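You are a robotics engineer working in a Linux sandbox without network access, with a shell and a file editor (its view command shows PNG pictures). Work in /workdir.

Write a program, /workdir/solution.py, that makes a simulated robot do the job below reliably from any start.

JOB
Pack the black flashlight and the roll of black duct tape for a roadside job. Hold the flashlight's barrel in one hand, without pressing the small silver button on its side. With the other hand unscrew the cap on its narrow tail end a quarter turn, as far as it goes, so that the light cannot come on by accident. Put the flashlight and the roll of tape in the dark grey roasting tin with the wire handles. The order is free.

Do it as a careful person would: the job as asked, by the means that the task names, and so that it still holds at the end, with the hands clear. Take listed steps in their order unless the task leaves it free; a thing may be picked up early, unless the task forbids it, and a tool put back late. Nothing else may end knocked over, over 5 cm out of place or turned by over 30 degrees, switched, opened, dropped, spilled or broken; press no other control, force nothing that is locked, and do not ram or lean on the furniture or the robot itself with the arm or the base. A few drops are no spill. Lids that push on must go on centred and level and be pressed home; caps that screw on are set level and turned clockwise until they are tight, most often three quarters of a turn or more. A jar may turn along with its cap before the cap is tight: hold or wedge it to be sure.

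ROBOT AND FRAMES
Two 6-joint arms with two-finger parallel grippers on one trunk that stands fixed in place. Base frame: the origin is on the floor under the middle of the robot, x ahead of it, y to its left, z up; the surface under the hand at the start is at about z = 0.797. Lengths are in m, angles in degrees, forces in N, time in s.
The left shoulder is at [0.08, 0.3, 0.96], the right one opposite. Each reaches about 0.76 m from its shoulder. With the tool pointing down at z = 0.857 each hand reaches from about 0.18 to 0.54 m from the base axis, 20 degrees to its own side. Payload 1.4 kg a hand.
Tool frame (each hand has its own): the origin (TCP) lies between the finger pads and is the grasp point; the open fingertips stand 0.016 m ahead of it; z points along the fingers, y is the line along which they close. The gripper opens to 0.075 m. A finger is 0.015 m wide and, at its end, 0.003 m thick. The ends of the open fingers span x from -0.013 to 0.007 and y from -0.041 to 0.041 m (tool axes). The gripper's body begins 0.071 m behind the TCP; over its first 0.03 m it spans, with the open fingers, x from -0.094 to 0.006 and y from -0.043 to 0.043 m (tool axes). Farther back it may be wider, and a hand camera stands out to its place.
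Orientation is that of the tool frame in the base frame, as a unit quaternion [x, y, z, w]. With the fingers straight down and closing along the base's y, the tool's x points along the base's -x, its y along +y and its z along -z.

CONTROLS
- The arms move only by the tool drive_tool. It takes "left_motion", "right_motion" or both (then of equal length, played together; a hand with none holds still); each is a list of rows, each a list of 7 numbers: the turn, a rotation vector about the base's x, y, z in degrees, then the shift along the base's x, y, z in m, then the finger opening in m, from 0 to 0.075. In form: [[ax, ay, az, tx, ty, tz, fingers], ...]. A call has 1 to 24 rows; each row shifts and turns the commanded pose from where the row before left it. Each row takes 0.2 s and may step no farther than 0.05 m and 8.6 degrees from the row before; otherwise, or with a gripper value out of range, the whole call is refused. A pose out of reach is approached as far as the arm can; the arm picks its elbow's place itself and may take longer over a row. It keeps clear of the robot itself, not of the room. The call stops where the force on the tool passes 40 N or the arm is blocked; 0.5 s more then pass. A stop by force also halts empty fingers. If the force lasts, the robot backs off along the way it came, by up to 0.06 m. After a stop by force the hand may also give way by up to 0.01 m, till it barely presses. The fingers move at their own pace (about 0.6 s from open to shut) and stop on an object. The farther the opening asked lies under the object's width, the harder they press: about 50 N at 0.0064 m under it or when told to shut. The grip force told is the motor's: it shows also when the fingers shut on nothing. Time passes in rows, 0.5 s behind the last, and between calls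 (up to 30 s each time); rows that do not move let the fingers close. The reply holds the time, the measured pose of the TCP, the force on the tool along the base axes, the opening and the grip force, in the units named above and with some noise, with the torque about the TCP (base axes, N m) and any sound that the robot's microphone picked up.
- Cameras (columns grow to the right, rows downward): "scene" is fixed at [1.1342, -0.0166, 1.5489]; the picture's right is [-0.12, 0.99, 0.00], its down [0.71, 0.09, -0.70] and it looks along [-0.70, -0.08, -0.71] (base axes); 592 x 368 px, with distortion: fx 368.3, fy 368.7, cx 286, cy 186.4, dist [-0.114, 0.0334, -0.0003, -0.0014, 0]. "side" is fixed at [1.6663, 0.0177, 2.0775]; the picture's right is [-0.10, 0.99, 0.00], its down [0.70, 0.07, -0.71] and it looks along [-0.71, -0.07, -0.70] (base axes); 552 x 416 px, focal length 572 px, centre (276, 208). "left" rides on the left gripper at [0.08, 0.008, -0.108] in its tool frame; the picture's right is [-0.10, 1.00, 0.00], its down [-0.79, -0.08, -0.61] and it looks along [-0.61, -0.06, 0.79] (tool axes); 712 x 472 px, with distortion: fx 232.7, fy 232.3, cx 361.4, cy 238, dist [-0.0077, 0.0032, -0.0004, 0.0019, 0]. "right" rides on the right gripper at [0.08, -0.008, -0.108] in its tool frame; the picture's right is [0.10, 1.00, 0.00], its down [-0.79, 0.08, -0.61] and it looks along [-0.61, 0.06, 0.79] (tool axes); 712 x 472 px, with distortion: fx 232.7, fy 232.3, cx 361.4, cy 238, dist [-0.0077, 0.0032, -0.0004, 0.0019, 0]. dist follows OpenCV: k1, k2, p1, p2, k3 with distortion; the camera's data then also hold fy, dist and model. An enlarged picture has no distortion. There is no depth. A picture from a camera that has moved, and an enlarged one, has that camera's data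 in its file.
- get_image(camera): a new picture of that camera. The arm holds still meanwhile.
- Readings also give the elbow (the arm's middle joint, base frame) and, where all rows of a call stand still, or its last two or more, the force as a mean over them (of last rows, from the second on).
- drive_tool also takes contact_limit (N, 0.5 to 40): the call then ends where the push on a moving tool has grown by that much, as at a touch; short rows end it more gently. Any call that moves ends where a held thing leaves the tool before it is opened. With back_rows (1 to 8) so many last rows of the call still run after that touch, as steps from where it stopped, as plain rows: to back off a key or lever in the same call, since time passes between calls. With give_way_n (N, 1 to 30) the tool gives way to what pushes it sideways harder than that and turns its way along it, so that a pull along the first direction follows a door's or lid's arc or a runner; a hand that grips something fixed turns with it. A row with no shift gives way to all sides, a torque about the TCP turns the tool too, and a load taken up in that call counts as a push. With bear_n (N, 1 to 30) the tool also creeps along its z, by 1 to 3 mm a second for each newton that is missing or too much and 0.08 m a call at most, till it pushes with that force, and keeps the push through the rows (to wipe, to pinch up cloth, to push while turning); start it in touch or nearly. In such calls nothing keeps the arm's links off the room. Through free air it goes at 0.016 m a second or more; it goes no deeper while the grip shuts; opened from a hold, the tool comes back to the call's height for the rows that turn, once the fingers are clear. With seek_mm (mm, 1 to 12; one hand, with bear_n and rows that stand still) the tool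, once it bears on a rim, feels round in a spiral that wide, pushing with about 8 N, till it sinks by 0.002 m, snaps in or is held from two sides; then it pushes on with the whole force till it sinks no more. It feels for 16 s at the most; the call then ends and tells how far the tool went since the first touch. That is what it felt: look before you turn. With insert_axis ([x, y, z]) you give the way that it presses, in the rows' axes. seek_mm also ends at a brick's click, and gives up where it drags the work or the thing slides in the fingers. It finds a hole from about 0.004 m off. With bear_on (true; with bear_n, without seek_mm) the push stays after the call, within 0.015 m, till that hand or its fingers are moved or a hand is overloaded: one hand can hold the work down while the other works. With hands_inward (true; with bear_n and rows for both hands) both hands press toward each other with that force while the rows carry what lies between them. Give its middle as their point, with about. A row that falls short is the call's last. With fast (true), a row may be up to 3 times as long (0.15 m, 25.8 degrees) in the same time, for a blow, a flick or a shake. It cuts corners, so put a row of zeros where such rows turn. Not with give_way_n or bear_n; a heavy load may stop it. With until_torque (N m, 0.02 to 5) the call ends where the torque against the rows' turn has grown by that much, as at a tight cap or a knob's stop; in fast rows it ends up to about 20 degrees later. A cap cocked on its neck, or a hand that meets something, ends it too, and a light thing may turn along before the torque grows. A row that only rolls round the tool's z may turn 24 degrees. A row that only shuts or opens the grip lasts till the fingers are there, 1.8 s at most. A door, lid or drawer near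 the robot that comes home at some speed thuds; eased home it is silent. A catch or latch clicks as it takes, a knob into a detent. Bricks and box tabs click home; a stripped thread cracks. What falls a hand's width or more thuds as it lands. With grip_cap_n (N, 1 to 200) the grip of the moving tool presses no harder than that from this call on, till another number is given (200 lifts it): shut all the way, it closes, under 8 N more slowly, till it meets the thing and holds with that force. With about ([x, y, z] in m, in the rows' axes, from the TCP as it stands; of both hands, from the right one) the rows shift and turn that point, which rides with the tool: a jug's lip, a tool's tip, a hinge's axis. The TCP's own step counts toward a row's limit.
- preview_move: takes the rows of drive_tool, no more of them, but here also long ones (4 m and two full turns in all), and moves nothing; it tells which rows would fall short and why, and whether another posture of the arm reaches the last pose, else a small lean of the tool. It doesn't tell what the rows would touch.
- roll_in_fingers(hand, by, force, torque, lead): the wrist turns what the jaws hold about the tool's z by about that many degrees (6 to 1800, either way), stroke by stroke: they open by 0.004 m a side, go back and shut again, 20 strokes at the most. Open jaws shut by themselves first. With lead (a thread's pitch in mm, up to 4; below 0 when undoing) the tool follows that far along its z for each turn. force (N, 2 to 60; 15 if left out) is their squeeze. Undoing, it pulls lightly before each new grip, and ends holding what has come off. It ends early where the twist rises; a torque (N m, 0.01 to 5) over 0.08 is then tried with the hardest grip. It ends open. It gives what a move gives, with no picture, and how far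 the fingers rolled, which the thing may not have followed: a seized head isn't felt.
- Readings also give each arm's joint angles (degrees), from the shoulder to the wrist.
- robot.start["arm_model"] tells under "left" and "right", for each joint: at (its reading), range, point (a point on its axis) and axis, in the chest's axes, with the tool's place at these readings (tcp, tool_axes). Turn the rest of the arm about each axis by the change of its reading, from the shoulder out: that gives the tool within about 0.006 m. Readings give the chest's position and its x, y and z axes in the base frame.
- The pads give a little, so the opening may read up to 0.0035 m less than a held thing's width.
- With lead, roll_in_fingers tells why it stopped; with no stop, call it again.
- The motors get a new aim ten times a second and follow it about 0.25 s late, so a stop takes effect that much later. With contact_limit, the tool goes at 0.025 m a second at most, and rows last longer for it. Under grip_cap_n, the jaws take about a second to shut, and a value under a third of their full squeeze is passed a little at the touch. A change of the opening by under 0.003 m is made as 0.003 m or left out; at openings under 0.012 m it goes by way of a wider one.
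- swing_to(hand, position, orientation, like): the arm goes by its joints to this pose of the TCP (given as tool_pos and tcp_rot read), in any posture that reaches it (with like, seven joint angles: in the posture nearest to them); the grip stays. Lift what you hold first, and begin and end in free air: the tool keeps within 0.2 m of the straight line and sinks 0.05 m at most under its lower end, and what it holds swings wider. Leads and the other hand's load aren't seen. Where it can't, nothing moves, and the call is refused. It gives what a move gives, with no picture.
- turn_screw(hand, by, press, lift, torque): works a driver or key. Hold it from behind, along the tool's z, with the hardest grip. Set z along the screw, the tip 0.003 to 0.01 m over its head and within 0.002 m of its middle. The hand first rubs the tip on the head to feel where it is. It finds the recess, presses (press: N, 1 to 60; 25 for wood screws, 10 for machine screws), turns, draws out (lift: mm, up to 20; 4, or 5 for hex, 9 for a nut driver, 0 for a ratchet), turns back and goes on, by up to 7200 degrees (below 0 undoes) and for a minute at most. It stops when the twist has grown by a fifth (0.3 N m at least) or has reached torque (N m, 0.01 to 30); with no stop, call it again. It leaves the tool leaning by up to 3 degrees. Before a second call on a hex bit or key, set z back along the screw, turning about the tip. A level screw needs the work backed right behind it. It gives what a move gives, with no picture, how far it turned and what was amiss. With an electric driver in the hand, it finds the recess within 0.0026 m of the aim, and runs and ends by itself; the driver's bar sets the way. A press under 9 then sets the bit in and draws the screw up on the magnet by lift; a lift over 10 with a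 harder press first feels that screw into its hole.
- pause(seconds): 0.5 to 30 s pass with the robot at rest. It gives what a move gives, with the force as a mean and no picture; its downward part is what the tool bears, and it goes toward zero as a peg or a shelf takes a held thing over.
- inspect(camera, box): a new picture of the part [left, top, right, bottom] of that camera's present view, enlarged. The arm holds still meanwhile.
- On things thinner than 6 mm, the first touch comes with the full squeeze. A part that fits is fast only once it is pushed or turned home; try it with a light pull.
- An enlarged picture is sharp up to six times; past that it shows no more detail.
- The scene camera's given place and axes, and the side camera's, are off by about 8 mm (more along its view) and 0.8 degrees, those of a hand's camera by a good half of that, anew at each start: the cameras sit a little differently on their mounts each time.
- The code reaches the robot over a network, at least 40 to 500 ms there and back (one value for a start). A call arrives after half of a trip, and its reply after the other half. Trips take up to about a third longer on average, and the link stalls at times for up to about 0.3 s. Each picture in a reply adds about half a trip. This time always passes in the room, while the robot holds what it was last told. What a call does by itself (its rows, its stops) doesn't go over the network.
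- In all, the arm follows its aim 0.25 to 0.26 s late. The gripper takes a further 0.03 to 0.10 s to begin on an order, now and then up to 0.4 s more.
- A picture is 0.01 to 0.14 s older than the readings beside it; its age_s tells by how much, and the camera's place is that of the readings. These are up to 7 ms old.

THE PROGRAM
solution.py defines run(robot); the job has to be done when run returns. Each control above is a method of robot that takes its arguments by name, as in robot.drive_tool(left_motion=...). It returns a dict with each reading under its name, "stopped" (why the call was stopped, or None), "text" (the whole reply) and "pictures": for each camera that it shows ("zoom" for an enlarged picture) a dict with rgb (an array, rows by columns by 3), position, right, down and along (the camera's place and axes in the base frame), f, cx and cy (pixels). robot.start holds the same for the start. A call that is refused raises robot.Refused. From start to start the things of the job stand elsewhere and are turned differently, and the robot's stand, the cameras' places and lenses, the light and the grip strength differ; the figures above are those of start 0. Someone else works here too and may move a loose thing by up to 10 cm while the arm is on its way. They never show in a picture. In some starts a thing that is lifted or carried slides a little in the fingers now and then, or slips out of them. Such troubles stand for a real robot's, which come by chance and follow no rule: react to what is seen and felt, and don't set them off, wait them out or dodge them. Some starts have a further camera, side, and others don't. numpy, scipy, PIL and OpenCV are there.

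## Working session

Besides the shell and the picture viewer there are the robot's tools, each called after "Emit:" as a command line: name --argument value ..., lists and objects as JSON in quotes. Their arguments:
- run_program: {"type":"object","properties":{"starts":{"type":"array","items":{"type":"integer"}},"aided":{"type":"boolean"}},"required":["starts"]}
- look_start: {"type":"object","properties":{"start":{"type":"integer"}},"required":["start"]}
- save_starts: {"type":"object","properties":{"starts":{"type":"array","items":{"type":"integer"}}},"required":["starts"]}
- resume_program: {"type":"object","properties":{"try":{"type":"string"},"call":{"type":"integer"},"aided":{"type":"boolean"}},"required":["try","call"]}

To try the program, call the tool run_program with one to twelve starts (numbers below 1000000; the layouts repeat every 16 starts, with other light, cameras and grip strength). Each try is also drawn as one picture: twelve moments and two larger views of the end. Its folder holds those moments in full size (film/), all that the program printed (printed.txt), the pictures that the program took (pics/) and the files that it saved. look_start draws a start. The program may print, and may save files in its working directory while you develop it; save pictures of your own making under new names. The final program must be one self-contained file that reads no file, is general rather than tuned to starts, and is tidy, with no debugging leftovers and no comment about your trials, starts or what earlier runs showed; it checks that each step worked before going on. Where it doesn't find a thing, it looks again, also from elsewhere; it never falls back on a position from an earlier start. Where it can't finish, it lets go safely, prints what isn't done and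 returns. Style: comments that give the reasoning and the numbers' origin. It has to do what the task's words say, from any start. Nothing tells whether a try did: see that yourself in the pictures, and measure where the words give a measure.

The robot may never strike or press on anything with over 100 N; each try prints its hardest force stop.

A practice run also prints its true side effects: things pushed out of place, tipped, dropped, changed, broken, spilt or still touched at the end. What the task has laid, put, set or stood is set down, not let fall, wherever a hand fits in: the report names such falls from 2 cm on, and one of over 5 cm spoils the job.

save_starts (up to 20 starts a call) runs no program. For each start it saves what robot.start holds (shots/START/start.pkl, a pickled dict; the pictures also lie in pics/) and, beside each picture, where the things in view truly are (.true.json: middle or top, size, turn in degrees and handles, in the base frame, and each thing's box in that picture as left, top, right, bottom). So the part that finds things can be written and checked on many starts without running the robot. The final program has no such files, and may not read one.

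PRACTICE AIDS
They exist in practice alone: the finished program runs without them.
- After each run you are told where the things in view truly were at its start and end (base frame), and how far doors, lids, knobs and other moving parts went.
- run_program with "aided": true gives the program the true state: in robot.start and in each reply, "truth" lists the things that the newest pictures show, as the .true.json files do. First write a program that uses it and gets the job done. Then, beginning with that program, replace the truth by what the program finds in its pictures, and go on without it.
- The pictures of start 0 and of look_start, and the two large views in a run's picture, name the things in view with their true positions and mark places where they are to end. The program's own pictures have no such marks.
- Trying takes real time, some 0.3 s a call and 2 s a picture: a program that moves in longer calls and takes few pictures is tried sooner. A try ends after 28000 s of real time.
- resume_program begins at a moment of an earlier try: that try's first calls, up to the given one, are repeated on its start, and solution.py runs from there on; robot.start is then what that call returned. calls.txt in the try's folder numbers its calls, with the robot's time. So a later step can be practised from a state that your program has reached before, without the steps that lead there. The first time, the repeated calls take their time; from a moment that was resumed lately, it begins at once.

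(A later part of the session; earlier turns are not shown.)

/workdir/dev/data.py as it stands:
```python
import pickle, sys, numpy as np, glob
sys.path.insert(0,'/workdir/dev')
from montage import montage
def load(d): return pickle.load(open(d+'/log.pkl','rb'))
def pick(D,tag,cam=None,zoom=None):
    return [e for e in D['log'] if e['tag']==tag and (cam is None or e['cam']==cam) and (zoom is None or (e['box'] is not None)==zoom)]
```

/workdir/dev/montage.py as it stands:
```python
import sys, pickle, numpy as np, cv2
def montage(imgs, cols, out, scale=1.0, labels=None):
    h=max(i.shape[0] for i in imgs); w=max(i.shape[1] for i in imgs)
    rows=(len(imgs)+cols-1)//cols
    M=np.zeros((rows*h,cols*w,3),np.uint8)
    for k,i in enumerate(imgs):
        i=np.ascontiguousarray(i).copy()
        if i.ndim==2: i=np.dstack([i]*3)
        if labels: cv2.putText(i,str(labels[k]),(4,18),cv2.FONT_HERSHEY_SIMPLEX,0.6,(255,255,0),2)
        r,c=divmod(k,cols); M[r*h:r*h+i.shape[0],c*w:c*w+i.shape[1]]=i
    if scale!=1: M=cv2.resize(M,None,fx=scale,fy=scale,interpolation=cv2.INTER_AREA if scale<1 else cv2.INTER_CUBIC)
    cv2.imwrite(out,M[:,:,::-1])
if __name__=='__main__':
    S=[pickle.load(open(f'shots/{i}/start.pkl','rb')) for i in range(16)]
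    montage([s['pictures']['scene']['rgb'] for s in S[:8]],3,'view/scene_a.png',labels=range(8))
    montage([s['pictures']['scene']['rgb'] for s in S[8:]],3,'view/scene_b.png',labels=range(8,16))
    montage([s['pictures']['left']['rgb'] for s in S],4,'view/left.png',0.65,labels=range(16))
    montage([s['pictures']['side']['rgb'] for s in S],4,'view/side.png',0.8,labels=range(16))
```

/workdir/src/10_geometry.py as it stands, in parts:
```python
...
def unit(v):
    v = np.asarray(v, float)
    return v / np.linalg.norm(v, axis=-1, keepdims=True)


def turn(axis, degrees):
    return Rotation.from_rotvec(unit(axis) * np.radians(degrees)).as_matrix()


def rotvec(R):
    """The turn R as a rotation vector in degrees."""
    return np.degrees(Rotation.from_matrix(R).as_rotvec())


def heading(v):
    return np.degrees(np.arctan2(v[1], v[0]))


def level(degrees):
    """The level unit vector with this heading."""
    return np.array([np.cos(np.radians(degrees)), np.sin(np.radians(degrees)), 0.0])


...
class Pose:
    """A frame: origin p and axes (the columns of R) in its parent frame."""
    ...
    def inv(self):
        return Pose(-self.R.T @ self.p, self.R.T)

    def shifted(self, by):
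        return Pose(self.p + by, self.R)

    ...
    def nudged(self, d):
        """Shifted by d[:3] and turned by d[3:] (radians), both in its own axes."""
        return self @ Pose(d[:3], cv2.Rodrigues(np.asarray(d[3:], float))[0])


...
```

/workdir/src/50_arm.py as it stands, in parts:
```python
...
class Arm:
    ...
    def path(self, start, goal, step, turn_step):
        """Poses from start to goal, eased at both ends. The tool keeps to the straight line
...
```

View /workdir/view/a.png

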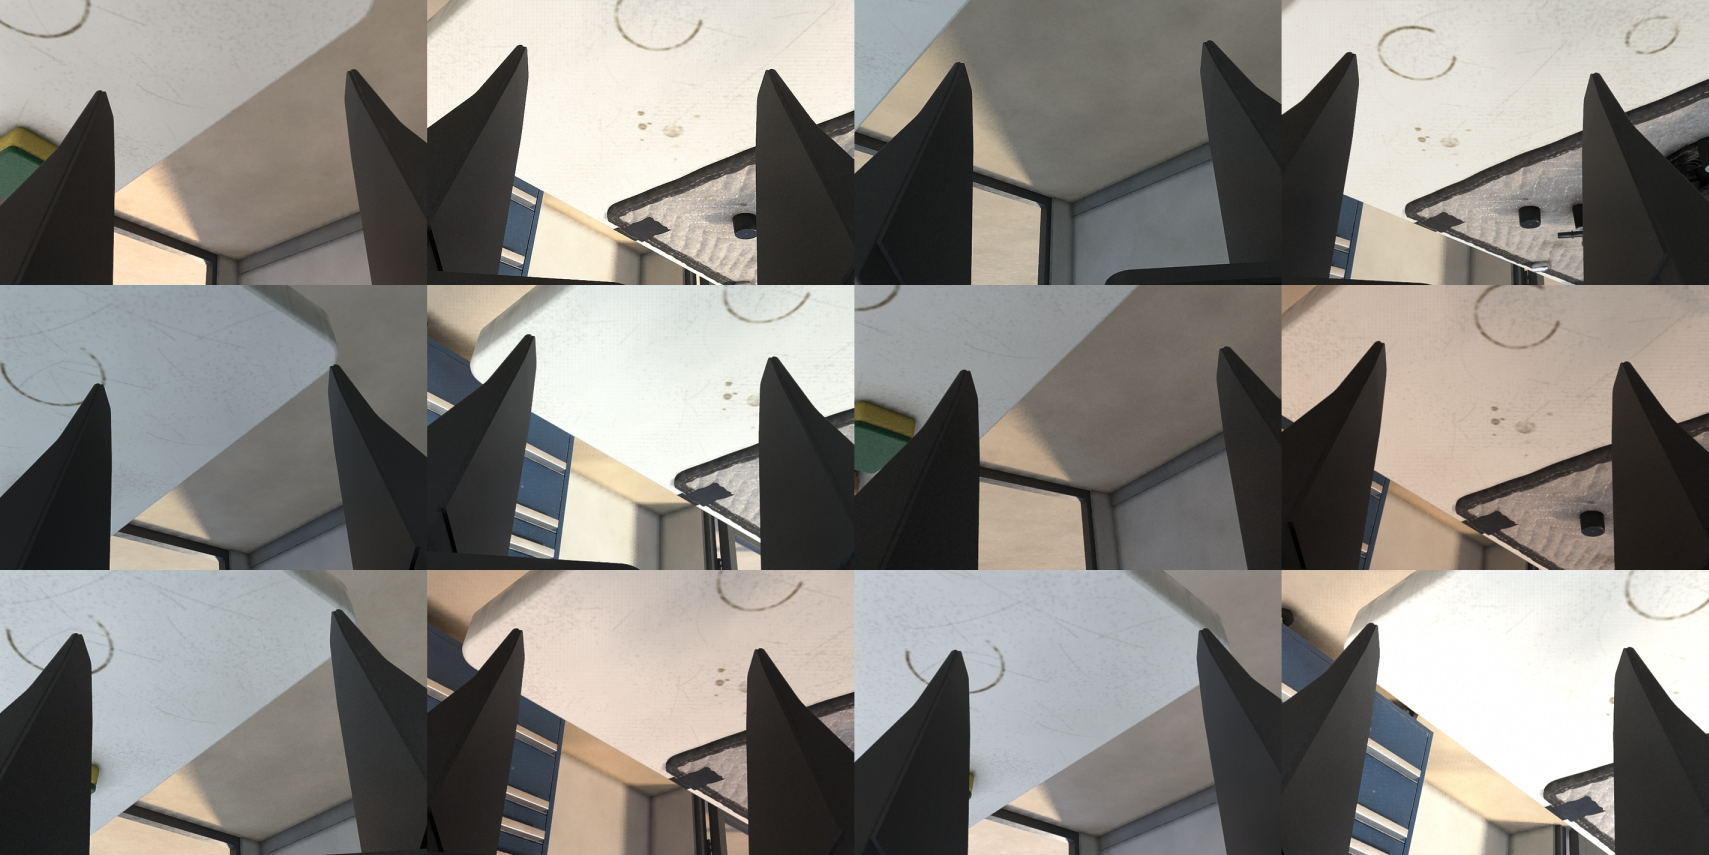

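Emit:
save_starts --starts '[32,33,34,35,36,37,38,39,40,41,42,43,44,45,46,47,48,49,50,51]'

```text
shots/32: start.pkl, pics/000_scene.true.json, pics/000_right.true.json, pics/000_left.true.json, pics/000_side.true.json
shots/33: start.pkl, pics/000_scene.true.json, pics/000_right.true.json, pics/000_left.true.json, pics/000_side.true.json
shots/34: start.pkl, pics/000_scene.true.json, pics/000_right.true.json, pics/000_left.true.json, pics/000_side.true.json
shots/35: start.pkl, pics/000_scene.true.json, pics/000_right.true.json, pics/000_left.true.json, pics/000_side.true.json
shots/36: start.pkl, pics/000_scene.true.json, pics/000_right.true.json, pics/000_left.true.json, pics/000_side.true.json
shots/37: start.pkl, pics/000_scene.true.json, pics/000_right.true.json, pics/000_left.true.json, pics/000_side.true.json
shots/38: start.pkl, pics/000_scene.true.json, pics/000_right.true.json, pics/000_left.true.json, pics/000_side.true.json
shots/39: start.pkl, pics/000_scene.true.json, pics/000_right.true.json, pics/000_left.true.json, pics/000_side.true.json
shots/40: start.pkl, pics/000_scene.true.json, pics/000_right.true.json, pics/000_left.true.json, pics/000_side.true.json
shots/41: start.pkl, pics/000_scene.true.json, pics/000_right.true.json, pics/000_left.true.json, pics/000_side.true.json
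shots/42: start.pkl, pics/000_scene.true.json, pics/000_right.true.json, pics/000_left.true.json, pics/000_side.true.json
shots/43: start.pkl, pics/000_scene.true.json, pics/000_right.true.json, pics/000_left.true.json, pics/000_side.true.json
shots/44: start.pkl, pics/000_scene.true.json, pics/000_right.true.json, pics/000_left.true.json, pics/000_side.true.json
shots/45: start.pkl, pics/000_scene.true.json, pics/000_right.true.json, pics/000_left.true.json, pics/000_side.true.json
shots/46: start.pkl, pics/000_scene.true.json, pics/000_right.true.json, pics/000_left.true.json, pics/000_side.true.json
shots/47: start.pkl, pics/000_scene.true.json, pics/000_right.true.json, pics/000_left.true.json, pics/000_side.true.json
shots/48: start.pkl, pics/000_scene.true.json, pics/000_right.true.json, pics/000_left.true.json, pics/000_side.true.json
shots/49: start.pkl, pics/000_scene.true.json, pics/000_right.true.json, pics/000_left.true.json, pics/000_side.true.json
shots/50: start.pkl, pics/000_scene.true.json, pics/000_right.true.json, pics/000_left.true.json, pics/000_side.true.json
shots/51: start.pkl, pics/000_scene.true.json, pics/000_right.true.json, pics/000_left.true.json, pics/000_side.true.json
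```

```bash
cd /workdir; cat > dev/fing.py <<'E'
# mean finger silhouette in the tool frame, over many starts (nominal camera)
import sys,pickle,glob,numpy as np,cv2
sys.path.insert(0,'dev')
exec(open('src/10_geometry.py').read())
from data import *
ds=sorted(glob.glob('runs/008_*')); DD=[load(d) for d in ds]
def campose(p): return Pose(p['position'],np.column_stack([p[k] for k in('right','down','along')]))
np.set_printoptions(precision=4,suppress=True,linewidth=200)
for D in DD[:3]:
  for side in('left','right'):
    e=pick(D,'fingers',side)[0]; p=e['pic']; r=e['read']
    tool=Pose(r[side+'_tool_pos'],Rotation.from_quat(r[side+'_tcp_rot']).as_matrix())
    m=tool.inv()@campose(p); print(side,m.p,m.R.T.round(3).tolist(),p['f'],p['cx'],p['cy'],r[side+'_gripper_width'],list(p))
# apex pixels in start pictures
A={'left':[],'right':[]}
for f in sorted(glob.glob('shots/*/start.pkl')):
    s=pickle.load(open(f,'rb'))
    for side in A: A[side].append(s['pictures'][side]['rgb'].astype(np.float32))
ims=[np.mean(A[s],0).astype(np.uint8) for s in A]
montage([A['left'][0].astype(np.uint8),A['right'][0].astype(np.uint8)]+ims,2,'view/a.png')
E
python3 dev/fing.py
```

```text
left [ 0.0804  0.0092 -0.1075] [[-0.099, 0.995, -0.001], [-0.787, -0.078, -0.613], [-0.61, -0.06, 0.79]] 751.0 361.5 204.5 0.075 ['position', 'right', 'down', 'along', 'f', 'cx', 'cy', 'age_s', 'rgb']
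right [ 0.0796 -0.0081 -0.1082] [[0.096, 0.995, 0.001], [-0.787, 0.076, -0.612], [-0.609, 0.058, 0.791]] 751.0 361.5 204.5 0.075 ['position', 'right', 'down', 'along', 'f', 'cx', 'cy', 'age_s', 'rgb']
left [ 0.0814  0.0074 -0.1076] [[-0.098, 0.995, -0.001], [-0.786, -0.079, -0.614], [-0.611, -0.059, 0.79]] 751.0 361.5 204.5 0.075 ['position', 'right', 'down', 'along', 'f', 'cx', 'cy', 'age_s', 'rgb']
right [ 0.08   -0.0085 -0.1078] [[0.097, 0.995, -0.001], [-0.787, 0.076, -0.612], [-0.609, 0.06, 0.791]] 751.0 361.5 204.5 0.075 ['position', 'right', 'down', 'along', 'f', 'cx', 'cy', 'age_s', 'rgb']
left [ 0.0789  0.0076 -0.1069] [[-0.096, 0.995, 0.001], [-0.787, -0.075, -0.612], [-0.609, -0.06, 0.791]] 751.0 361.5 204.5 0.0749 ['position', 'right', 'down', 'along', 'f', 'cx', 'cy', 'age_s', 'rgb']
right [ 0.0796 -0.0076 -0.1077] [[0.098, 0.995, 0.001], [-0.786, 0.078, -0.614], [-0.611, 0.059, 0.79]] 751.0 361.5 204.5 0.0749 ['position', 'right', 'down', 'along', 'f', 'cx', 'cy', 'age_s', 'rgb']
```

View /workdir/view/a.png

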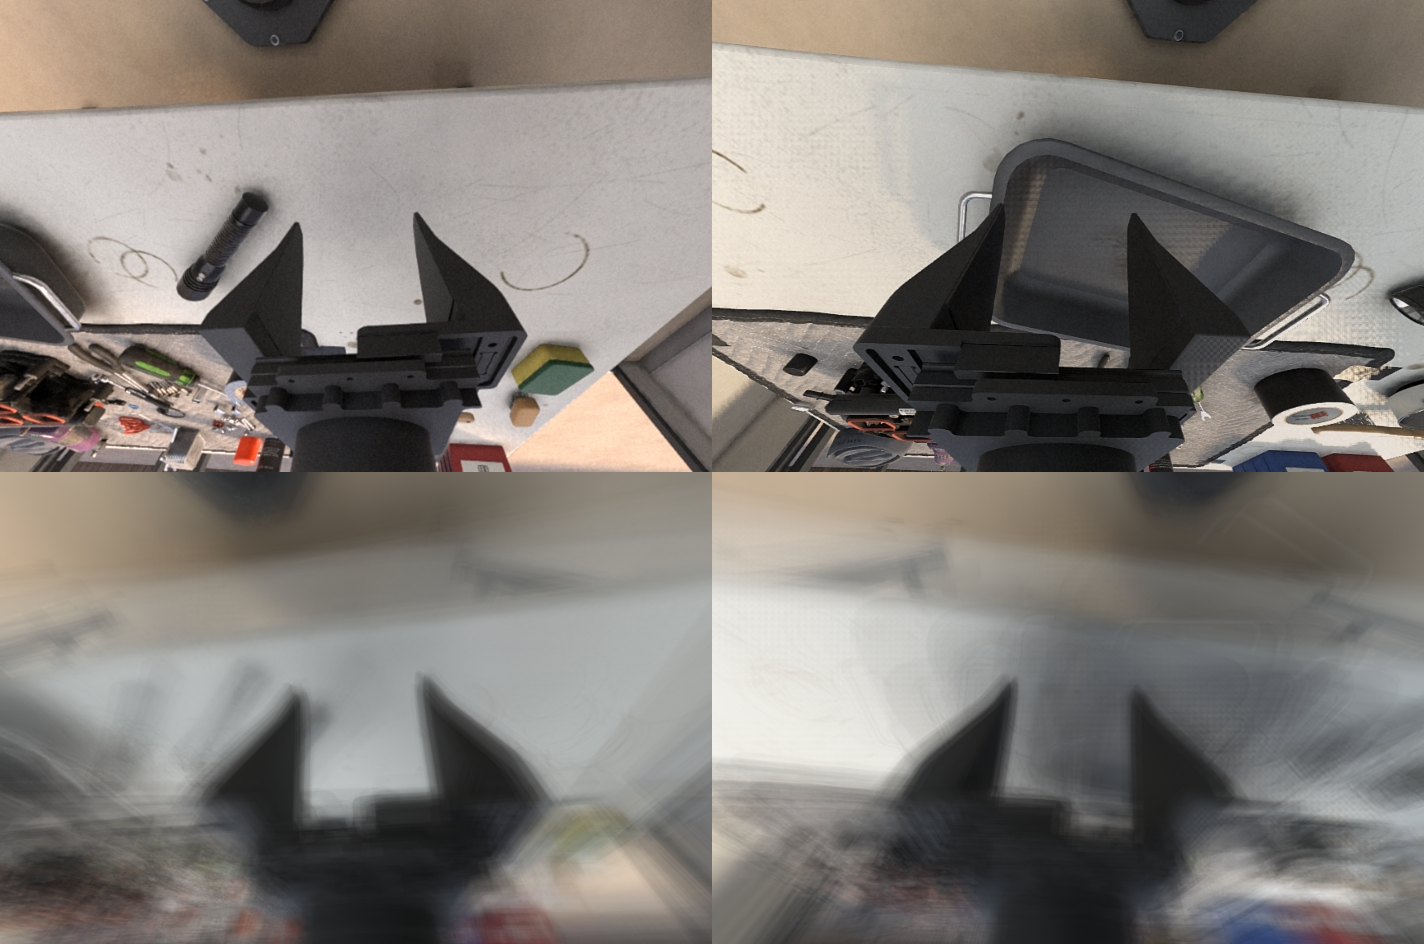

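```bash
cd /workdir; cat > dev/fing2.py <<'E'
import sys,pickle,glob,numpy as np,cv2
sys.path.insert(0,'dev')
exec(open('src/10_geometry.py').read())
from data import *
from scipy.optimize import least_squares
np.set_printoptions(precision=4,suppress=True,linewidth=200)
def campose(p): return Pose(p['position'],np.column_stack([p[k] for k in('right','down','along')]))
M={'left':[],'right':[]}
for f in sorted(glob.glob('shots/*/start.pkl')):
    s=pickle.load(open(f,'rb'))
    for side in M:
        tool=Pose(s[side+'_tool_pos'],Rotation.from_quat(s[side+'_tcp_rot']).as_matrix()); m=tool.inv()@campose(s['pictures'][side]); M[side].append(np.r_[m.p,rotvec(m.R)])
for side in M: print(side,np.mean(M[side],0),np.std(M[side],0))
ds=sorted(glob.glob('runs/008_*')); DD=[load(d) for d in ds]
canvas=np.full((900,1400,3),255,np.uint8)
for D in DD:
  for side in('left','right'):
    e=pick(D,'fingers',side)[0]; p=e['pic']; g=cv2.GaussianBlur(p['rgb'].astype(np.float32).mean(2),(0,0),0.8)
    mm=np.mean(M[side],0); m=Pose(mm[:3],Rotation.from_rotvec(np.radians(mm[3:])).as_matrix())
    if np.percentile(g[:150],10)<110: continue
    mask=(g<85).astype(np.uint8); mask[330:]=0
    n,lab,st,_=cv2.connectedComponentsWithStats(mask)
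    cs=[]
    for k in range(1,n):
        if st[k,4]>5000:
            c=max(cv2.findContours((lab==k).astype(np.uint8),cv2.RETR_EXTERNAL,cv2.CHAIN_APPROX_NONE)[0],key=len)[:,0].astype(float); c=c[(c[:,1]<325)&(c[:,0]>2)&(c[:,0]<709)]; cs.append(c)
    if len(cs)!=2: continue
    cs.sort(key=lambda c:c[:,0].mean())
    ap=[np.array([c[c[:,1]<=c[:,1].min()+1,0].mean(),c[:,1].min()-0.5]) for c in cs]
    A=np.array([[0.006,-0.039,0.016],[0.006,0.039,0.016]])
    def pr(P,t):
        v=(P-m.p-t)@m.R; return v[:,:2]/v[:,2:]*p['f']+[p['cx'],p['cy']]
    r=least_squares(lambda t:(pr(A,t)-ap).ravel(),np.zeros(3)); t=r.x; print(side,(t*1000).round(1),r.fun.round(1))
    for c,a,sg in zip(cs,ap,(-1,1)):
        ray=np.c_[(c-[p['cx'],p['cy']])/p['f'],np.ones(len(c))]@m.R.T; o=m.p+t
        inner=(c[:,0]-a[0])*sg<(c[:,1]-a[1])*0.4
        P=o+ray*((sg*0.0375-o[1])/ray[:,1])[:,None]
        for q in P[inner]: cv2.circle(canvas,(int(500+q[0]*1e4),int(200-q[2]*1e4)),1,(255,0,0) if side=='left' else (0,0,255),-1)
        P=o+ray*((0.006-o[0])/ray[:,0])[:,None]
        for q in P[~inner]: cv2.circle(canvas,(int(900+(sg*q[1]-0.0375)*1e4),int(200-q[2]*1e4)),1,(255,0,0) if side=='left' else (0,0,255),-1)
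for v in range(0,1400,100): cv2.line(canvas,(v,0),(v,900),(200,200,200),1); cv2.line(canvas,(0,v),(1400,v),(200,200,200),1)
cv2.imwrite('view/a.png',canvas)
E
python3 dev/fing2.py
```

```text
left [  0.0799   0.008   -0.1072 -28.447  -31.3993  91.7889] [0.0012 0.0011 0.0002 0.0659 0.076  0.0635]
right [  0.0797  -0.0078  -0.1076 -30.5635 -27.731   81.0929] [0.0005 0.0003 0.0005 0.0731 0.08   0.0648]
left [-0.1 -2.9  6.2] [-0.  -0.3  0.   0.3]
right [-5.2 -0.1  1.4] [-0.2  1.8  0.2 -1.9]
right [-1.2  8.4 -0.5] [ 0. -0. -0.  0.]
right [-23.2  11.6  33.4] [-0.6  7.   0.6 -7.3]
right [-2.  -0.9  1.7] [ 0.1 -0.6 -0.1  0.6]
left [-10.    1.9   5.5] [-0.1 -0.8  0.1  0.8]
right [-20.4  13.4  30.3] [ -1.1  12.5   1.1 -13. ]
left [-1.5 -3.   2.3] [-0.1 -0.8  0.1  0.8]
right [-22.7  11.3  34. ] [ -0.9  10.    0.9 -10.5]
left [ 2.1 -1.1  3.2] [ 0.1  0.7 -0.1 -0.7]
right [ 5.2  2.6 -6.3] [-0.1  1.7  0.1 -1.8]
left [-3.8 -2.8  4.2] [-0.1 -0.9  0.1  0.8]
right [-17.8  11.7  35.8] [-0.7  8.8  0.8 -9.2]
```

View /workdir/view/a.png

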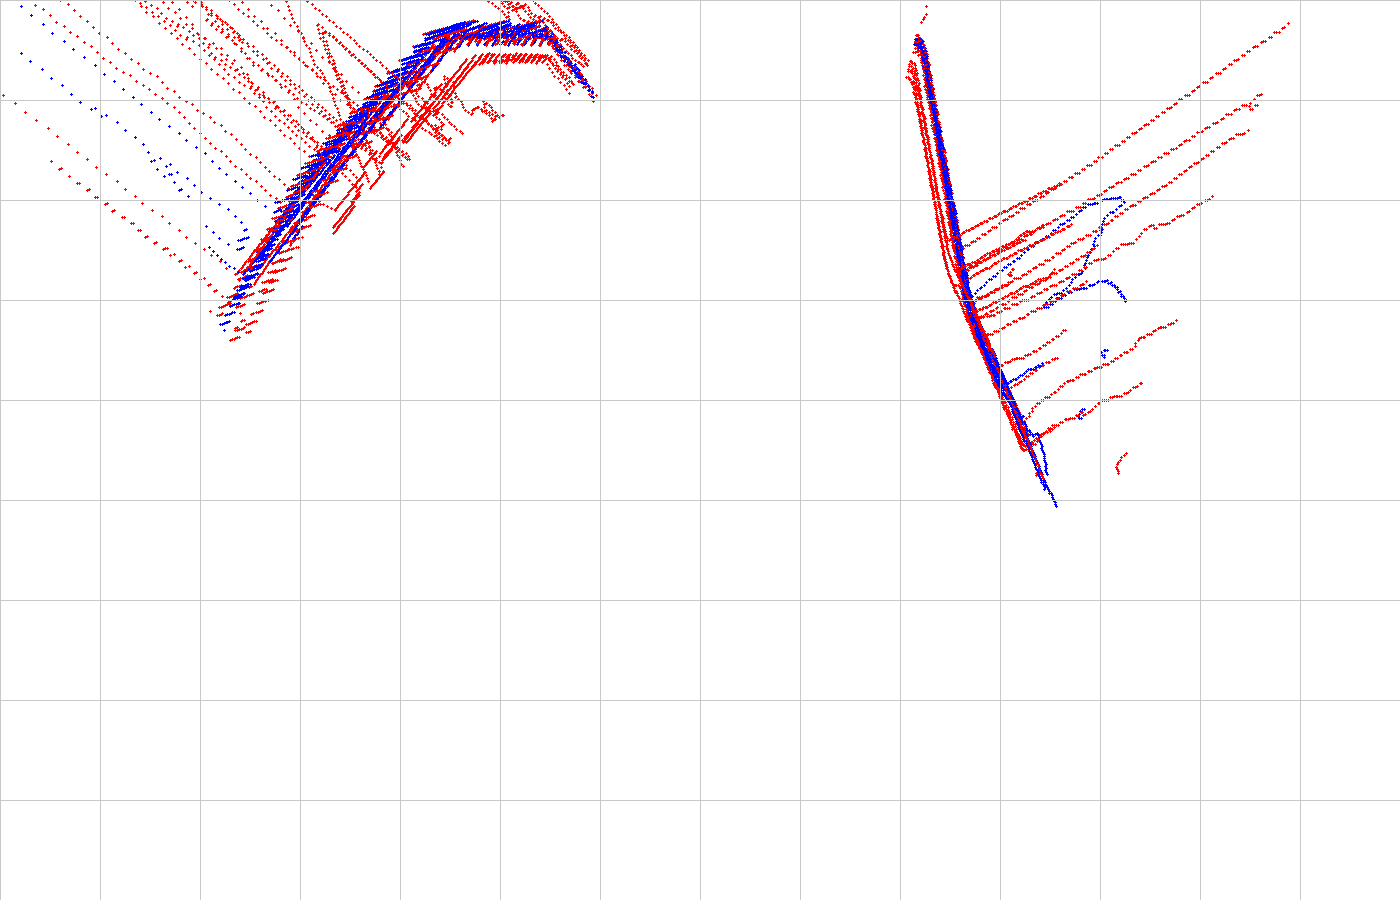

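```bash
cd /workdir; cat > src/20_things.py <<'E'


# ------------------------------------------------------------------ shapes

TABLE = 0.797                 # the surface under the hands, as told
OPEN = 0.075                  # the gripper's full opening

# What a picture does across an edge, going outward: the change in (brightness, blueness)
# that counts as a clear edge is 1 over these weights.
DARK, LIGHT, BLUE, TAN = (2.5, 0.0), (-2.5, 0.0), (0.0, -12.0), (0.0, 8.0)


def ring(radius, z, half=(0.0, 0.0), count=48):
    """A level circle or, with `half`, a rectangle with rounded corners; anticlockwise."""
    angles = (np.arange(count) + 0.5) * 2 * np.pi / count
    around = np.column_stack([np.cos(angles), np.sin(angles)])
    return np.column_stack([radius * around + np.sign(around) * half, np.full(count, z)])


def dotted(line, step, closed=True):
    """Evenly spaced points along a line of points, and its direction at each."""
    line = np.vstack([line, line[:1]]) if closed else np.asarray(line, float)
    way = np.r_[0.0, np.cumsum(np.linalg.norm(np.diff(line, axis=0), axis=1))]
    marks = np.linspace(0.0, way[-1], max(2, int(way[-1] / step)) + 1)
    dots = np.column_stack([np.interp(marks, way, column) for column in line.T])
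    return (dots[1:] + dots[:-1]) / 2, unit(np.diff(dots, axis=0))


def flatten(points, eye, along):
    """The points as a pinhole at `eye` sees them when it looks along `along`."""
    right = unit(np.cross(along, [0.36, 0.48, 0.8]))
    rays = points - eye
    flat = np.column_stack([rays @ right, rays @ np.cross(right, along)])
    return (flat / np.maximum(rays @ along, 1e-3)[:, None]).astype(np.float32)


def silhouette(cloud, eye, along):
    """Those points of a convex body that make its outline, anticlockwise."""
    return cloud[cv2.convexHull(flatten(cloud, eye, along))[:, 0] if False else
                 cv2.convexHull(flatten(cloud, eye, along), returnPoints=False)[:, 0]]


def edges(*pieces):
    """Joins (points, directions, kind of edge) into three arrays."""
    return (np.vstack([piece[0] for piece in pieces]), np.vstack([piece[1] for piece in pieces]),
            np.vstack([np.broadcast_to(piece[2], (len(piece[0]), 2)) for piece in pieces]))


class Thing:
    """A rigid thing of known shape. Its outline runs anticlockwise as the eye sees it.

    rest: its frame when it lies on the table at the origin. parts: convex point clouds that
    make up its body. yaws: the headings to try. gap: half the width of its narrowest even
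    patch. least: the length of outline that must be in view to tell where it is."""

    def lying(self, xy, yaw=0.0):
        return lying([xy[0], xy[1], TABLE], yaw) @ self.rest

    def laid(self, pose):
        """The resting pose nearest to `pose`."""
        return self.lying(pose.p, heading(pose.R[:, 0]))


class Flashlight(Thing):
    """Its x runs from tail to head. Lengths are measured in enlarged pictures; the button
    stands at x = 0.018, and the cap is the last 0.02 m of the tail."""

    name, yaws, gap, least = "flashlight", np.arange(0, 360, 10), 0.006, 0.12
    TAIL, HEAD, RADIUS = -0.088, 0.068, 0.0125
    rest = Pose([0.0, 0.0, 0.0167], turn(Y, -2.4))
    parts = [np.vstack([ring(radius, x, count=36)[:, [2, 0, 1]] for x, radius in profile])
             for profile in ([(TAIL, 0.0115), (TAIL + 0.001, 0.0125), (0.02, 0.0123)],
                             [(0.004, 0.0123), (0.010, 0.0144), (0.05, 0.0144)],
                             [(0.033, 0.0144), (0.045, 0.018), (HEAD, 0.0184)])]

    def outline(self, eye, step):
        along = unit(-0.01 * X - eye)
        lines = [silhouette(part, eye, along) for part in self.parts]
        pieces = []
        for line in lines:
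            points, ways = dotted(line, step)
            flat, free = flatten(points, eye, along), np.ones(len(points), bool)
            for other in (flatten(other, eye, along) for other in lines if other is not line):
                sides, offsets = np.roll(other, -1, axis=0) - other, flat[:, None] - other
                free &= (sides[:, 0] * offsets[..., 1] < sides[:, 1] * offsets[..., 0]).any(axis=1)
            pieces.append((points[free], ways[free], DARK))
        return edges(*pieces)


class Tape(Thing):
    """Its origin is the middle of its top face, which is bluish, with a tan core."""

    name, yaws, gap, least = "tape", [0], 0.004, 0.2
    OUTER, CORE, HOLE, HEIGHT = 0.058, 0.0405, 0.038, 0.049
    rest = Pose([0.0, 0.0, HEIGHT + 0.001])
    parts = [np.vstack([ring(OUTER, 0.0), ring(OUTER, -HEIGHT)])]

    def outline(self, eye, step):
        points, ways = dotted(silhouette(self.parts[0], eye, unit(-0.02 * Z - eye)), 1.5 * step)
        side = points[:, 2] < -0.002
        pieces = [(points[side], ways[side], DARK)]
        if eye[2] > 0.01:
            top, ways = dotted(ring(self.OUTER, 0.0), 1.5 * step)
            near = ((eye - top) * top).sum(axis=1) > 0
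            pieces += [(top, ways, np.where(near[:, None], LIGHT, BLUE)),
                       (*dotted(ring(self.CORE, 0.0), 1.5 * step), TAN)]
        return edges(*pieces)


class Tin(Thing):
    """Its origin is the middle of its rim, and its x runs from handle to handle."""

    name, yaws, gap, least = "tin", np.arange(0, 180, 5), 0.007, 0.25
    HEIGHT, CORNER, RIM, FLOOR = 0.05, 0.036, np.array([0.1475, 0.1]), np.array([0.1275, 0.08])
    HANDLE = np.array([0.17, 0.052])
    rest = Pose([0.0, 0.0, HEIGHT])
    parts = [np.vstack([ring(CORNER, 0.0, RIM - CORNER), ring(CORNER, -0.004, RIM - CORNER),
                        ring(0.025, 0.002 - HEIGHT, FLOOR - 0.023)])]

    def outline(self, eye, step):
        points, ways = dotted(silhouette(self.parts[0], eye, -Z), 2.5 * step)
        keep = np.abs(ways[:, 2]) < 0.05
        return edges((points[keep], ways[keep], DARK))


class Fingers(Thing):
    """The open fingertips in the tool's frame, as the hand's own camera sees them: outlines
    traced in enlarged pictures, with y counted outward from a finger's pad."""

    gap, least = 0.003, 0.09
    PAD = [(-0.027, 0, -0.011), (-0.020, 0, 0.0), (-0.011, 0, 0.011), (-0.005, 0, 0.0165),
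           (0.005, 0, 0.0165)]
    BACK = [(0.006, 0.0025, 0.016), (0.006, 0.0065, -0.008), (0.006, 0.015, -0.029)]

    def outline(self, eye, step):
        pieces = []
        for line in (self.PAD, self.BACK):
            points, ways = dotted(np.array(line) + Y * OPEN / 2, step / 2, closed=False)
            pieces += [(points, -ways, DARK), (points * [1, -1, 1], ways * [1, -1, 1], DARK)]
        return edges(*pieces)


FLASHLIGHT, TAPE, TIN = Flashlight(), Tape(), Tin()


def hand_parts(opening):
    """Convex clouds, in the tool's frame, of the two fingers, the body and the camera."""
    finger = np.array([(x, y + opening / 2, z) for x, y, z in [
        (0.006, 0, 0.016), (-0.006, 0, 0.016), (0.006, 0.003, 0.016), (-0.006, 0.003, 0.016),
        (-0.022, 0, 0), (0.006, 0.016, -0.029), (-0.094, 0, -0.052), (0.006, 0.03, -0.055),
        (0.006, 0, -0.071), (-0.094, 0, -0.071), (-0.094, 0.03, -0.071)]])

    def box(xs, ys, zs):
        return np.array([(x, y, z) for x in xs for y in ys for z in zs])

    return [finger, finger * [1, -1, 1], box((-0.094, 0.008), (-0.05, 0.05), (-0.06, -0.11)),
            box((0.072, 0.098), (-0.021, 0.021), (-0.104, -0.13))]
E
cat > src/30_vision.py <<'E'


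# ------------------------------------------------------------------ vision

class View:
    """A picture with its camera, whose frame has x to the right and y down."""

    def __init__(self, picture, pose=None):
        self.pose = pose or camera_pose(picture)
        self.focal = np.array([picture["f"], picture.get("fy", picture["f"])])
        self.centre = np.array([picture["cx"], picture["cy"]])
        self.dist = picture.get("dist", np.zeros(5))
        rgb = picture["rgb"].astype(np.float32)
        self.layers = {0: np.dstack([rgb.mean(axis=2), rgb[..., 2] - rgb[..., 0]])}
        self.size = np.array(rgb.shape[1::-1])
        self.shown = np.ones(rgb.shape[:2], np.uint8)

    def project(self, points):
        """Pixels of points in the base frame; what is behind the camera lands far outside."""
        local = (points - self.pose.p) @ self.pose.R
        x, y = np.clip(local[..., :2] / np.maximum(local[..., 2:], 1e-4), -3, 3).T
        k1, k2, p1, p2, k3 = self.dist
        r2 = x * x + y * y
        held = np.minimum(r2, 3.5)          # the polynomial folds back beyond the picture
        gain = 1 + held * (k1 + held * (k2 + held * k3))
        return np.stack([x * gain + 2 * p1 * x * y + p2 * (r2 + 2 * x * x),
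                         y * gain + 2 * p2 * x * y + p1 * (r2 + 2 * y * y)]).T * self.focal + self.centre

    def scale(self, points):
        """Pixels per metre at these points."""
        return self.focal[0] / np.maximum((points - self.pose.p) @ self.pose.R[:, 2], 0.03)

    def hide(self, cloud, margin):
        """Marks what a convex body covers, so that nothing is expected to show there."""
        hull = cv2.convexHull(np.round(self.project(cloud)).astype(np.int32))
        cv2.fillConvexPoly(self.shown, hull, 0)
        cv2.polylines(self.shown, [hull], True, 0, int(2 * margin * self.scale(cloud).min()) + 1)

    def sees(self, pixels):
        inside = ((pixels > 2) & (pixels < self.size - 3)).all(axis=-1)
        at = np.where(inside[..., None], pixels, 0).astype(int)
        return inside & (self.shown[at[..., 1], at[..., 0]] > 0)

    def contrast(self, pixels, across, kinds, blur):
        """How well the change from pixels - across to pixels + across fits each kind of edge:
        as a share of the brightness there (1 is a clear edge), and as it is."""
        blur = 2.0 ** round(np.log2(max(blur, 0.7)) * 2) / 2 if False else round(max(blur, 0.5) * 2) / 2
        if blur not in self.layers:
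            self.layers[blur] = cv2.GaussianBlur(self.layers[0], (0, 0), blur)
        inner, outer = (cv2.remap(self.layers[blur], (pixels + way).astype(np.float32), None,
                                  cv2.INTER_LINEAR, borderMode=cv2.BORDER_REPLICATE)
                        for way in (-across, across))
        change = ((outer[..., 0] - inner[..., 0]) * kinds[:, :1].astype(np.float32)
                  + (outer[..., 1] - inner[..., 1]) * kinds[:, 1:].astype(np.float32))
        return change / ((inner[..., 0] + outer[..., 0]) / 2 + 12), change

    def trace(self, thing, pose, step):
        """A thing's outline: its points (own frame), their pixels, outward normals, kinds."""
        points, ways, kinds = thing.outline(pose.inv()(self.pose.p), step)
        pixels = self.project(pose(points))
        ahead = self.project(pose(points + 1e-4 * ways)) - pixels + 1e-9
        return points, pixels, unit(ahead[:, ::-1] * [-1, 1]), kinds

    def sweep(self, thing, pose, reach):
        """Slides the outline over the picture by up to `reach` (m at the thing's distance).
        Gives the best score and the pose that goes with it."""
        points, pixels, normals, kinds = self.trace(thing, pose, 0.009)
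        scale = np.median(self.scale(pose(points)))
        near = (np.abs(pixels - self.size / 2) < self.size / 2 + reach * scale).all(axis=1)
        if near.sum() < 8:
            return 0.0, pose
        line = np.arange(-reach, reach + 1e-6, 0.8 * thing.gap) * scale
        shifts = np.stack(np.meshgrid(line, line), axis=-1).reshape(-1, 2).astype(np.float32)
        places = pixels[near, None].astype(np.float32) + shifts
        across = (normals[near, None] * thing.gap * scale).astype(np.float32)
        clear = self.contrast(places, across, kinds[near], 0.35 * thing.gap * scale)[0]
        seen = self.sees(places)
        scores = (np.tanh(clear) * seen).sum(axis=0) / (seen.sum(axis=0) + 0.2 * len(points))
        best = scores.argmax()
        return scores[best], pose.shifted(self.pose.R[:, :2] @ shifts[best] / scale)

    def fit(self, thing, pose, prior, spread, reaches=(0.008, 0.006, 0.004, 0.003, 0.002, 0.002)):
        """Draws the outline onto the picture's edges by robust least squares. `spread` tells
        how far (m, degrees; own axes) the pose may lie from `prior`. Gives the pose and the
        share of the outline in view that sits on a clear edge."""
        spread = np.r_[spread[:3], np.radians(spread[3:])]
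        for reach in reaches:
            points, pixels, normals, kinds = self.trace(thing, pose, 0.003)
            seen = self.sees(pixels)
            if seen.sum() < 12:
                return pose, 0.0
            points, pixels, normals, kinds = points[seen], pixels[seen], normals[seen], kinds[seen]
            scale = np.median(self.scale(pose(points)))
            span = max(2.5, reach * scale)
            width = max(1.0, span / 6)
            line = np.linspace(-span, span, 31)
            clear, change = self.contrast(pixels[:, None] + normals[:, None] * line[:, None],
                                          normals[:, None] * 1.5 * width, kinds, 0.7 * width)
            peak = (change[:, 1:-1] >= change[:, :-2]) & (change[:, 1:-1] > change[:, 2:])
            worth = np.tanh(clear[:, 1:-1] / 1.5) * peak * (1 - 0.6 * (line[1:-1] / span) ** 2)
            rows, best = np.arange(len(points)), worth.argmax(axis=1) + 1
            before, at, after = (change[rows, best + i] for i in (-1, 0, 1))
            found = line[best] + (line[1] - line[0]) * np.clip(
                (after - before) / np.maximum(2 * (2 * at - before - after), 1e-6), -0.5, 0.5)
            trust = np.clip(clear[rows, best] * peak[rows, best - 1], 0.0, 1.0)
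            slopes = np.column_stack([((self.project(pose.nudged(1e-4 * d)(points)) - pixels)
                                       * normals).sum(axis=1) / 1e-4 for d in np.eye(6)])
            apart = prior.inv() @ pose
            off = np.r_[apart.p, np.radians(rotvec(apart.R))]
            # Neighbouring points err alike, so each counts as if it were 0.8 mm or 1.5 px off.
            noise, step = max(1.5, 0.0008 * scale), np.zeros(6)
            for leeway in (1.0, 0.5, 0.3, 0.3):
                miss = (found - slopes @ step) / max(0.7, leeway * span)
                weighted = slopes.T * trust / (1 + miss ** 2) ** 2 / noise ** 2
                step = np.linalg.solve(weighted @ slopes + np.diag(spread ** -2.0),
                                       weighted @ found - off / spread ** 2)
            pose = pose.nudged(step)
        on = np.abs(found - slopes @ step) < max(1.0, 0.001 * scale)
        self.debug = (pixels, normals, found, trust, on)
        length = np.linalg.norm(np.diff(points, axis=0), axis=1)
        enough = min(1.0, np.median(length) * len(points) / thing.least)
        return pose, enough * np.mean(on * np.minimum(1.0, 2.0 * trust))


def camera_pose(picture):
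    axes = np.column_stack([picture[name] for name in ("right", "down", "along")])
    return Pose(picture["position"], Rotation.from_matrix(axes).as_matrix())
E
python3 - <<'E'
import re
for f in('src/20_things.py','src/30_vision.py'):
    s=open('/workdir/'+f).read()
    s=s.replace("""cloud[cv2.convexHull(flatten(cloud, eye, along))[:, 0] if False else
                 cv2.convexHull(""","cloud[cv2.convexHull(").replace("2.0 ** round(np.log2(max(blur, 0.7)) * 2) / 2 if False else ","")
    open('/workdir/'+f,'w').write(s)
E
cat > dev/lib.py <<'E'
import sys,glob,pickle,time,json
sys.path.insert(0,'/workdir/dev')
for _f in sorted(glob.glob('/workdir/src/*.py')): exec(compile(open(_f).read(),_f,'exec'))
from data import *
np.set_printoptions(precision=4,suppress=True,linewidth=200)
NAME={'flashlight':'flashlight','tape':'duct tape roll','tin':'roasting tin'}
def truepose(thing,T):
    t=T[NAME[thing.name]]
    if thing is FLASHLIGHT:
        a=unit(T['lockout tail cap']['axis']) if 'lockout tail cap' in T else level(-45)
        return Pose(t['centre'],turn(Z,heading(a))@turn(Y,-np.degrees(np.arcsin(a[2]))))
    return lying([*t['centre'][:2],t['foot_top_z'][1]],t['yaw'] if thing is TIN else 0)
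def toolpose(r,side): return Pose(r[side+'_tool_pos'],Rotation.from_quat(r[side+'_tcp_rot']).as_matrix())
def draw(pic,view,items,up=1,dbg=False):
    im=cv2.resize(pic['rgb'],None,fx=up,fy=up,interpolation=cv2.INTER_CUBIC).copy()
    m=cv2.resize(view.shown,None,fx=up,fy=up,interpolation=cv2.INTER_NEAREST)==0
    im[m]=(im[m]*0.7+np.array([60,0,60])).astype(np.uint8)
    for thing,pose,col in items:
        _,px,n,k=view.trace(thing,pose,0.003)
        for p in px:
            if np.abs(p).max()<3000: cv2.circle(im,tuple(int(round(v)) for v in ((p+0.5)*up-0.5)*8),8,col,-1,cv2.LINE_AA,3)
    if dbg and hasattr(view,'debug'):
        for p,n,f,t,o in zip(*view.debug):
            cv2.line(im,tuple(int(v) for v in (p+0.5)*up),tuple(int(v) for v in (p+n*6*max(t,.2)+0.5)*up),(0,255,0) if o and t>.25 else (255,0,0),1)
    return im
E
cat > dev/t1.py <<'E'
from lib import *
ds=sorted(glob.glob('runs/008_*')); DD=[load(d) for d in ds]
ims=[]
for d,D in zip(ds,DD):
    for tag,thing in(('zf',FLASHLIGHT),('zt',TAPE),('zn',TIN)):
        e=pick(D,tag)[0]; v=View(e['pic']); P=truepose(thing,e['truth'])
        t0=time.time(); s,Q=v.sweep(thing,P,0.03); t1=time.time()
        F,q=v.fit(thing,Q,thing.laid(Q),[.05,.05,.02,1,1,20]); t2=time.time()
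        print(d[-2:],tag,'sweep %.2f q %.2f'%(s,q),((F.p-P.p)*1000).round(1),'along %.1f'%((F.p-P.p)@unit(P.p-v.pose.p)*1000),rotvec(F.R@P.R.T).round(1),'%.3f %.3f'%(t1-t0,t2-t1))
        ims.append(draw(e['pic'],v,[(thing,F,(255,255,0))],dbg=True))
montage(ims[:9],3,'view/a.png')
E
python3 dev/t1.py
```

```text
16 zf sweep 0.79 q 0.94 [-15.3   6.6   1. ] along 6.4 [ 1.1  1.2 -0.6] 0.005 0.018
16 zt sweep 0.48 q 0.82 [-12.6   5.6   5.1] along -2.2 [0.3 0.4 0.9] 0.003 0.011
16 zn sweep 0.68 q 0.77 [-3.2 24.1 14.1] along -19.0 [-2.7 -1.2  0.8] 0.002 0.007
17 zf sweep 0.79 q 0.96 [-10.1   4.8 -18.5] along 21.3 [ 1.3  1.3 -1.6] 0.003 0.014
17 zt sweep 0.58 q 0.87 [ 0.7  0.3 -0.1] along -0.1 [-0.4 -0.1 -3.2] 0.003 0.010
17 zn sweep 0.71 q 0.79 [-1.7  4.2 -4.8] along 3.9 [-0.4 -0.  -0.3] 0.002 0.007
19 zf sweep 0.79 q 0.95 [ 1.5 -4.3  9.6] along -7.5 [ 0.  -0.1 -0. ] 0.004 0.014
19 zt sweep 0.58 q 0.92 [ 1.5 -2.1 12.1] along -9.9 [-0.6  0.  -1.6] 0.003 0.011
19 zn sweep 0.68 q 0.66 [13.2 13.6 25. ] along -30.8 [-0.   0.1  0. ] 0.002 0.007
20 zf sweep 0.75 q 0.91 [-1.  12.2 -6.7] along 11.9 [ 0.8  0.9 -0.2] 0.003 0.013
20 zt sweep 0.64 q 0.97 [ 7.4 -0.3  3.3] along -5.2 [0.4 0.3 3.4] 0.003 0.011
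20 zn sweep 0.55 q 0.57 [10.2 -3.8  2.7] along -9.6 [-0.6  0.3  0.8] 0.002 0.007
25 zf sweep 0.78 q 0.82 [-11.4  -4.7  -4.1] along 11.9 [ 0.9  0.8 -0.9] 0.004 0.014
25 zt sweep 0.64 q 0.93 [-5.6 -1.8  2.1] along 2.0 [ 0.1  0.3 -2.8] 0.003 0.011
25 zn sweep 0.70 q 0.71 [13.7 11.2  8.8] along -19.6 [0.2 0.2 0.2] 0.002 0.007
28 zf sweep 0.75 q 0.95 [-1.5  9.9  2.8] along 0.7 [ 1.4  1.8 -0.7] 0.004 0.014
28 zt sweep 0.53 q 0.88 [ 9.3  6.4 15.5] along -17.2 [ 0.5  0.4 -1.2] 0.003 0.011
28 zn sweep 0.64 q 0.74 [-31.   -6.1 -28.7] along 42.4 [ 0.7 -0.1 -0.1] 0.002 0.007
29 zf sweep 0.76 q 0.80 [-11.7   2.   -6.7] along 13.3 [ 0.8  0.9 -1. ] 0.004 0.014
29 zt sweep 0.69 q 0.99 [ 3.5 -4.3  6.3] along -7.9 [-0.1  0.6 -0.7] 0.003 0.011
29 zn sweep 0.72 q 0.88 [-1.9 -0.9  4.3] along -1.3 [-0.3 -0.6  0.3] 0.002 0.007
30 zf sweep 0.74 q 0.96 [10.6 14.1 -6.5] along 12.8 [1.  1.2 1.2] 0.003 0.014
30 zt sweep 0.53 q 0.95 [ 14.7 -11.5  14.4] along -17.4 [ 0.6 -0.7  7.4] 0.003 0.011
30 zn sweep 0.70 q 0.83 [ 9.9  1.  -0.1] along -1.6 [ 0.2 -0.7  0.1] 0.002 0.007
```

View /workdir/view/a.png

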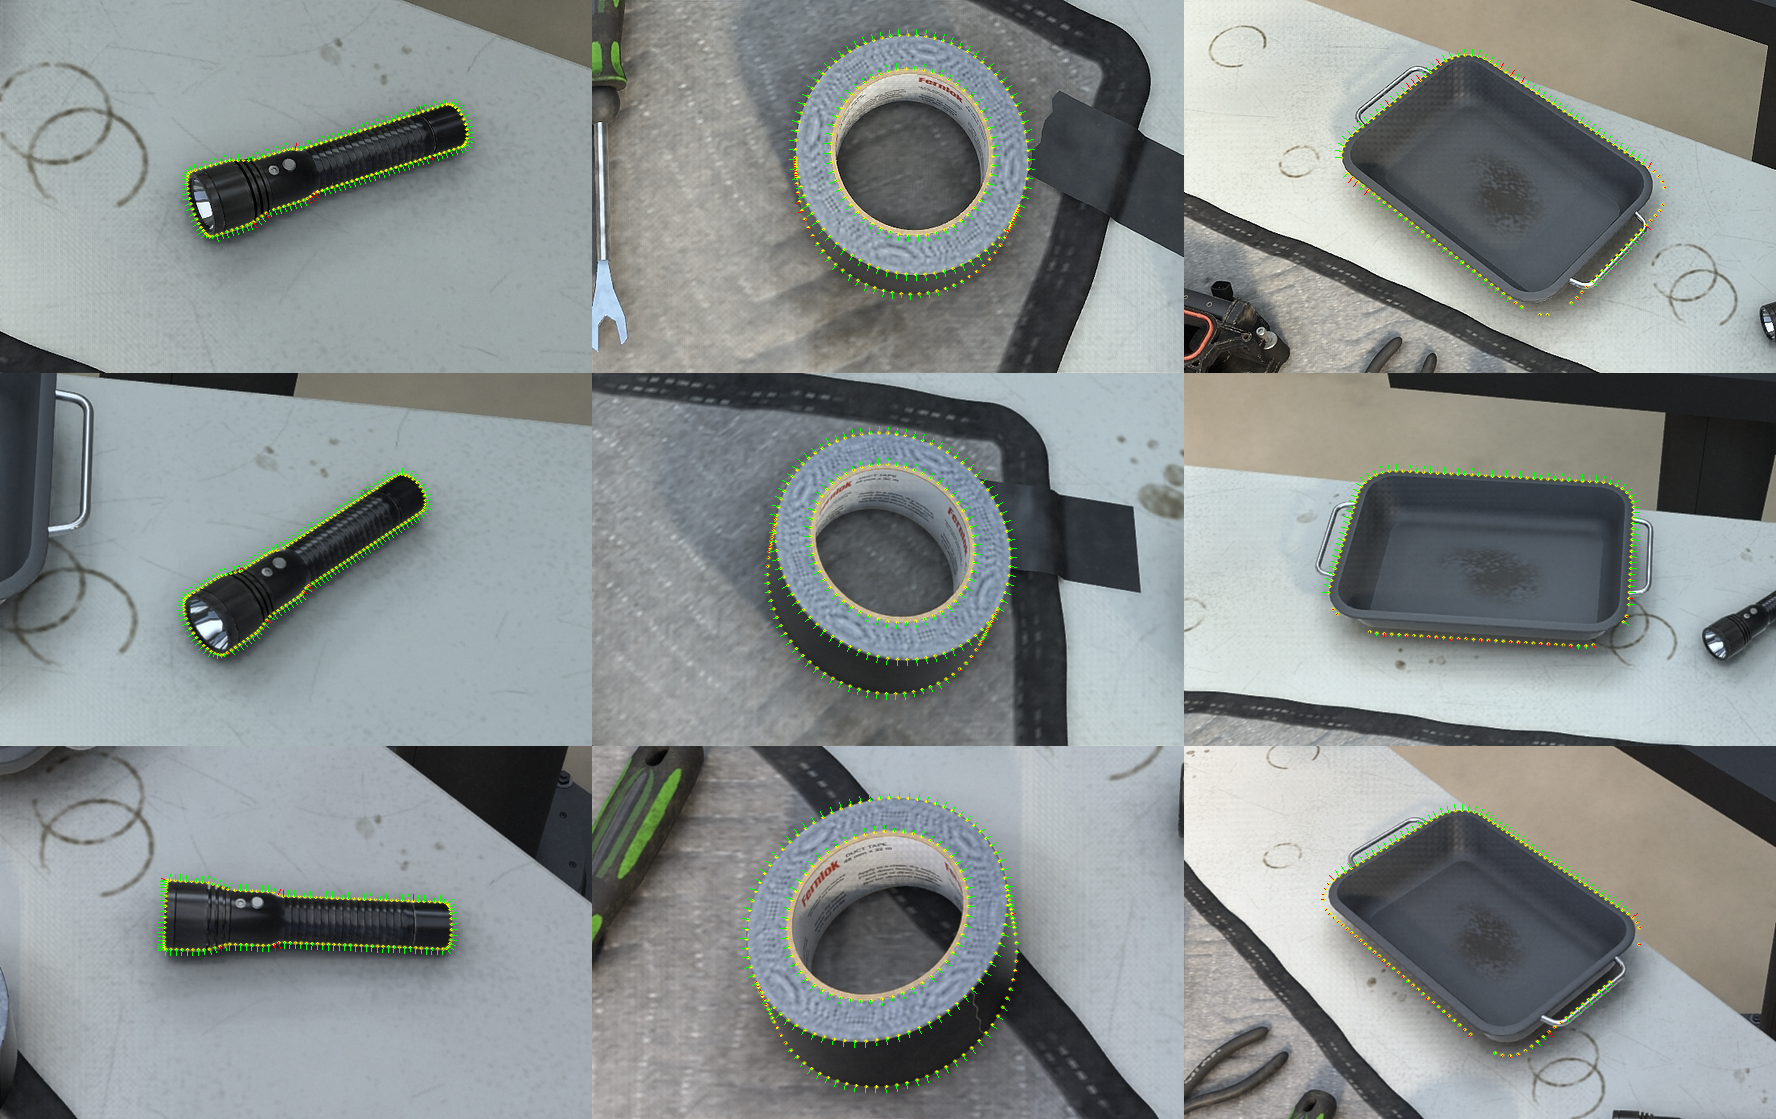

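```bash
cd /workdir; cat > dev/t2.py <<'E'
from lib import *
ds=sorted(glob.glob('runs/008_*')); DD=[load(d) for d in ds]
g=lambda im:(255*(im/255.)**0.6).astype(np.uint8)
ims=[cv2.resize(g(pick(DD[i],'zn')[0]['pic']['rgb']),None,fx=1.25,fy=1.25,interpolation=cv2.INTER_CUBIC) for i in (0,3,7)]
ims+=[g(pick(DD[i],t)[0]['pic']['rgb']) for i,t in ((0,'tin_low'),(3,'tin_high'),(7,'tin_low'))]
montage(ims,2,'view/a.png')
E
python3 dev/t2.py
```

```text
(no output)
```

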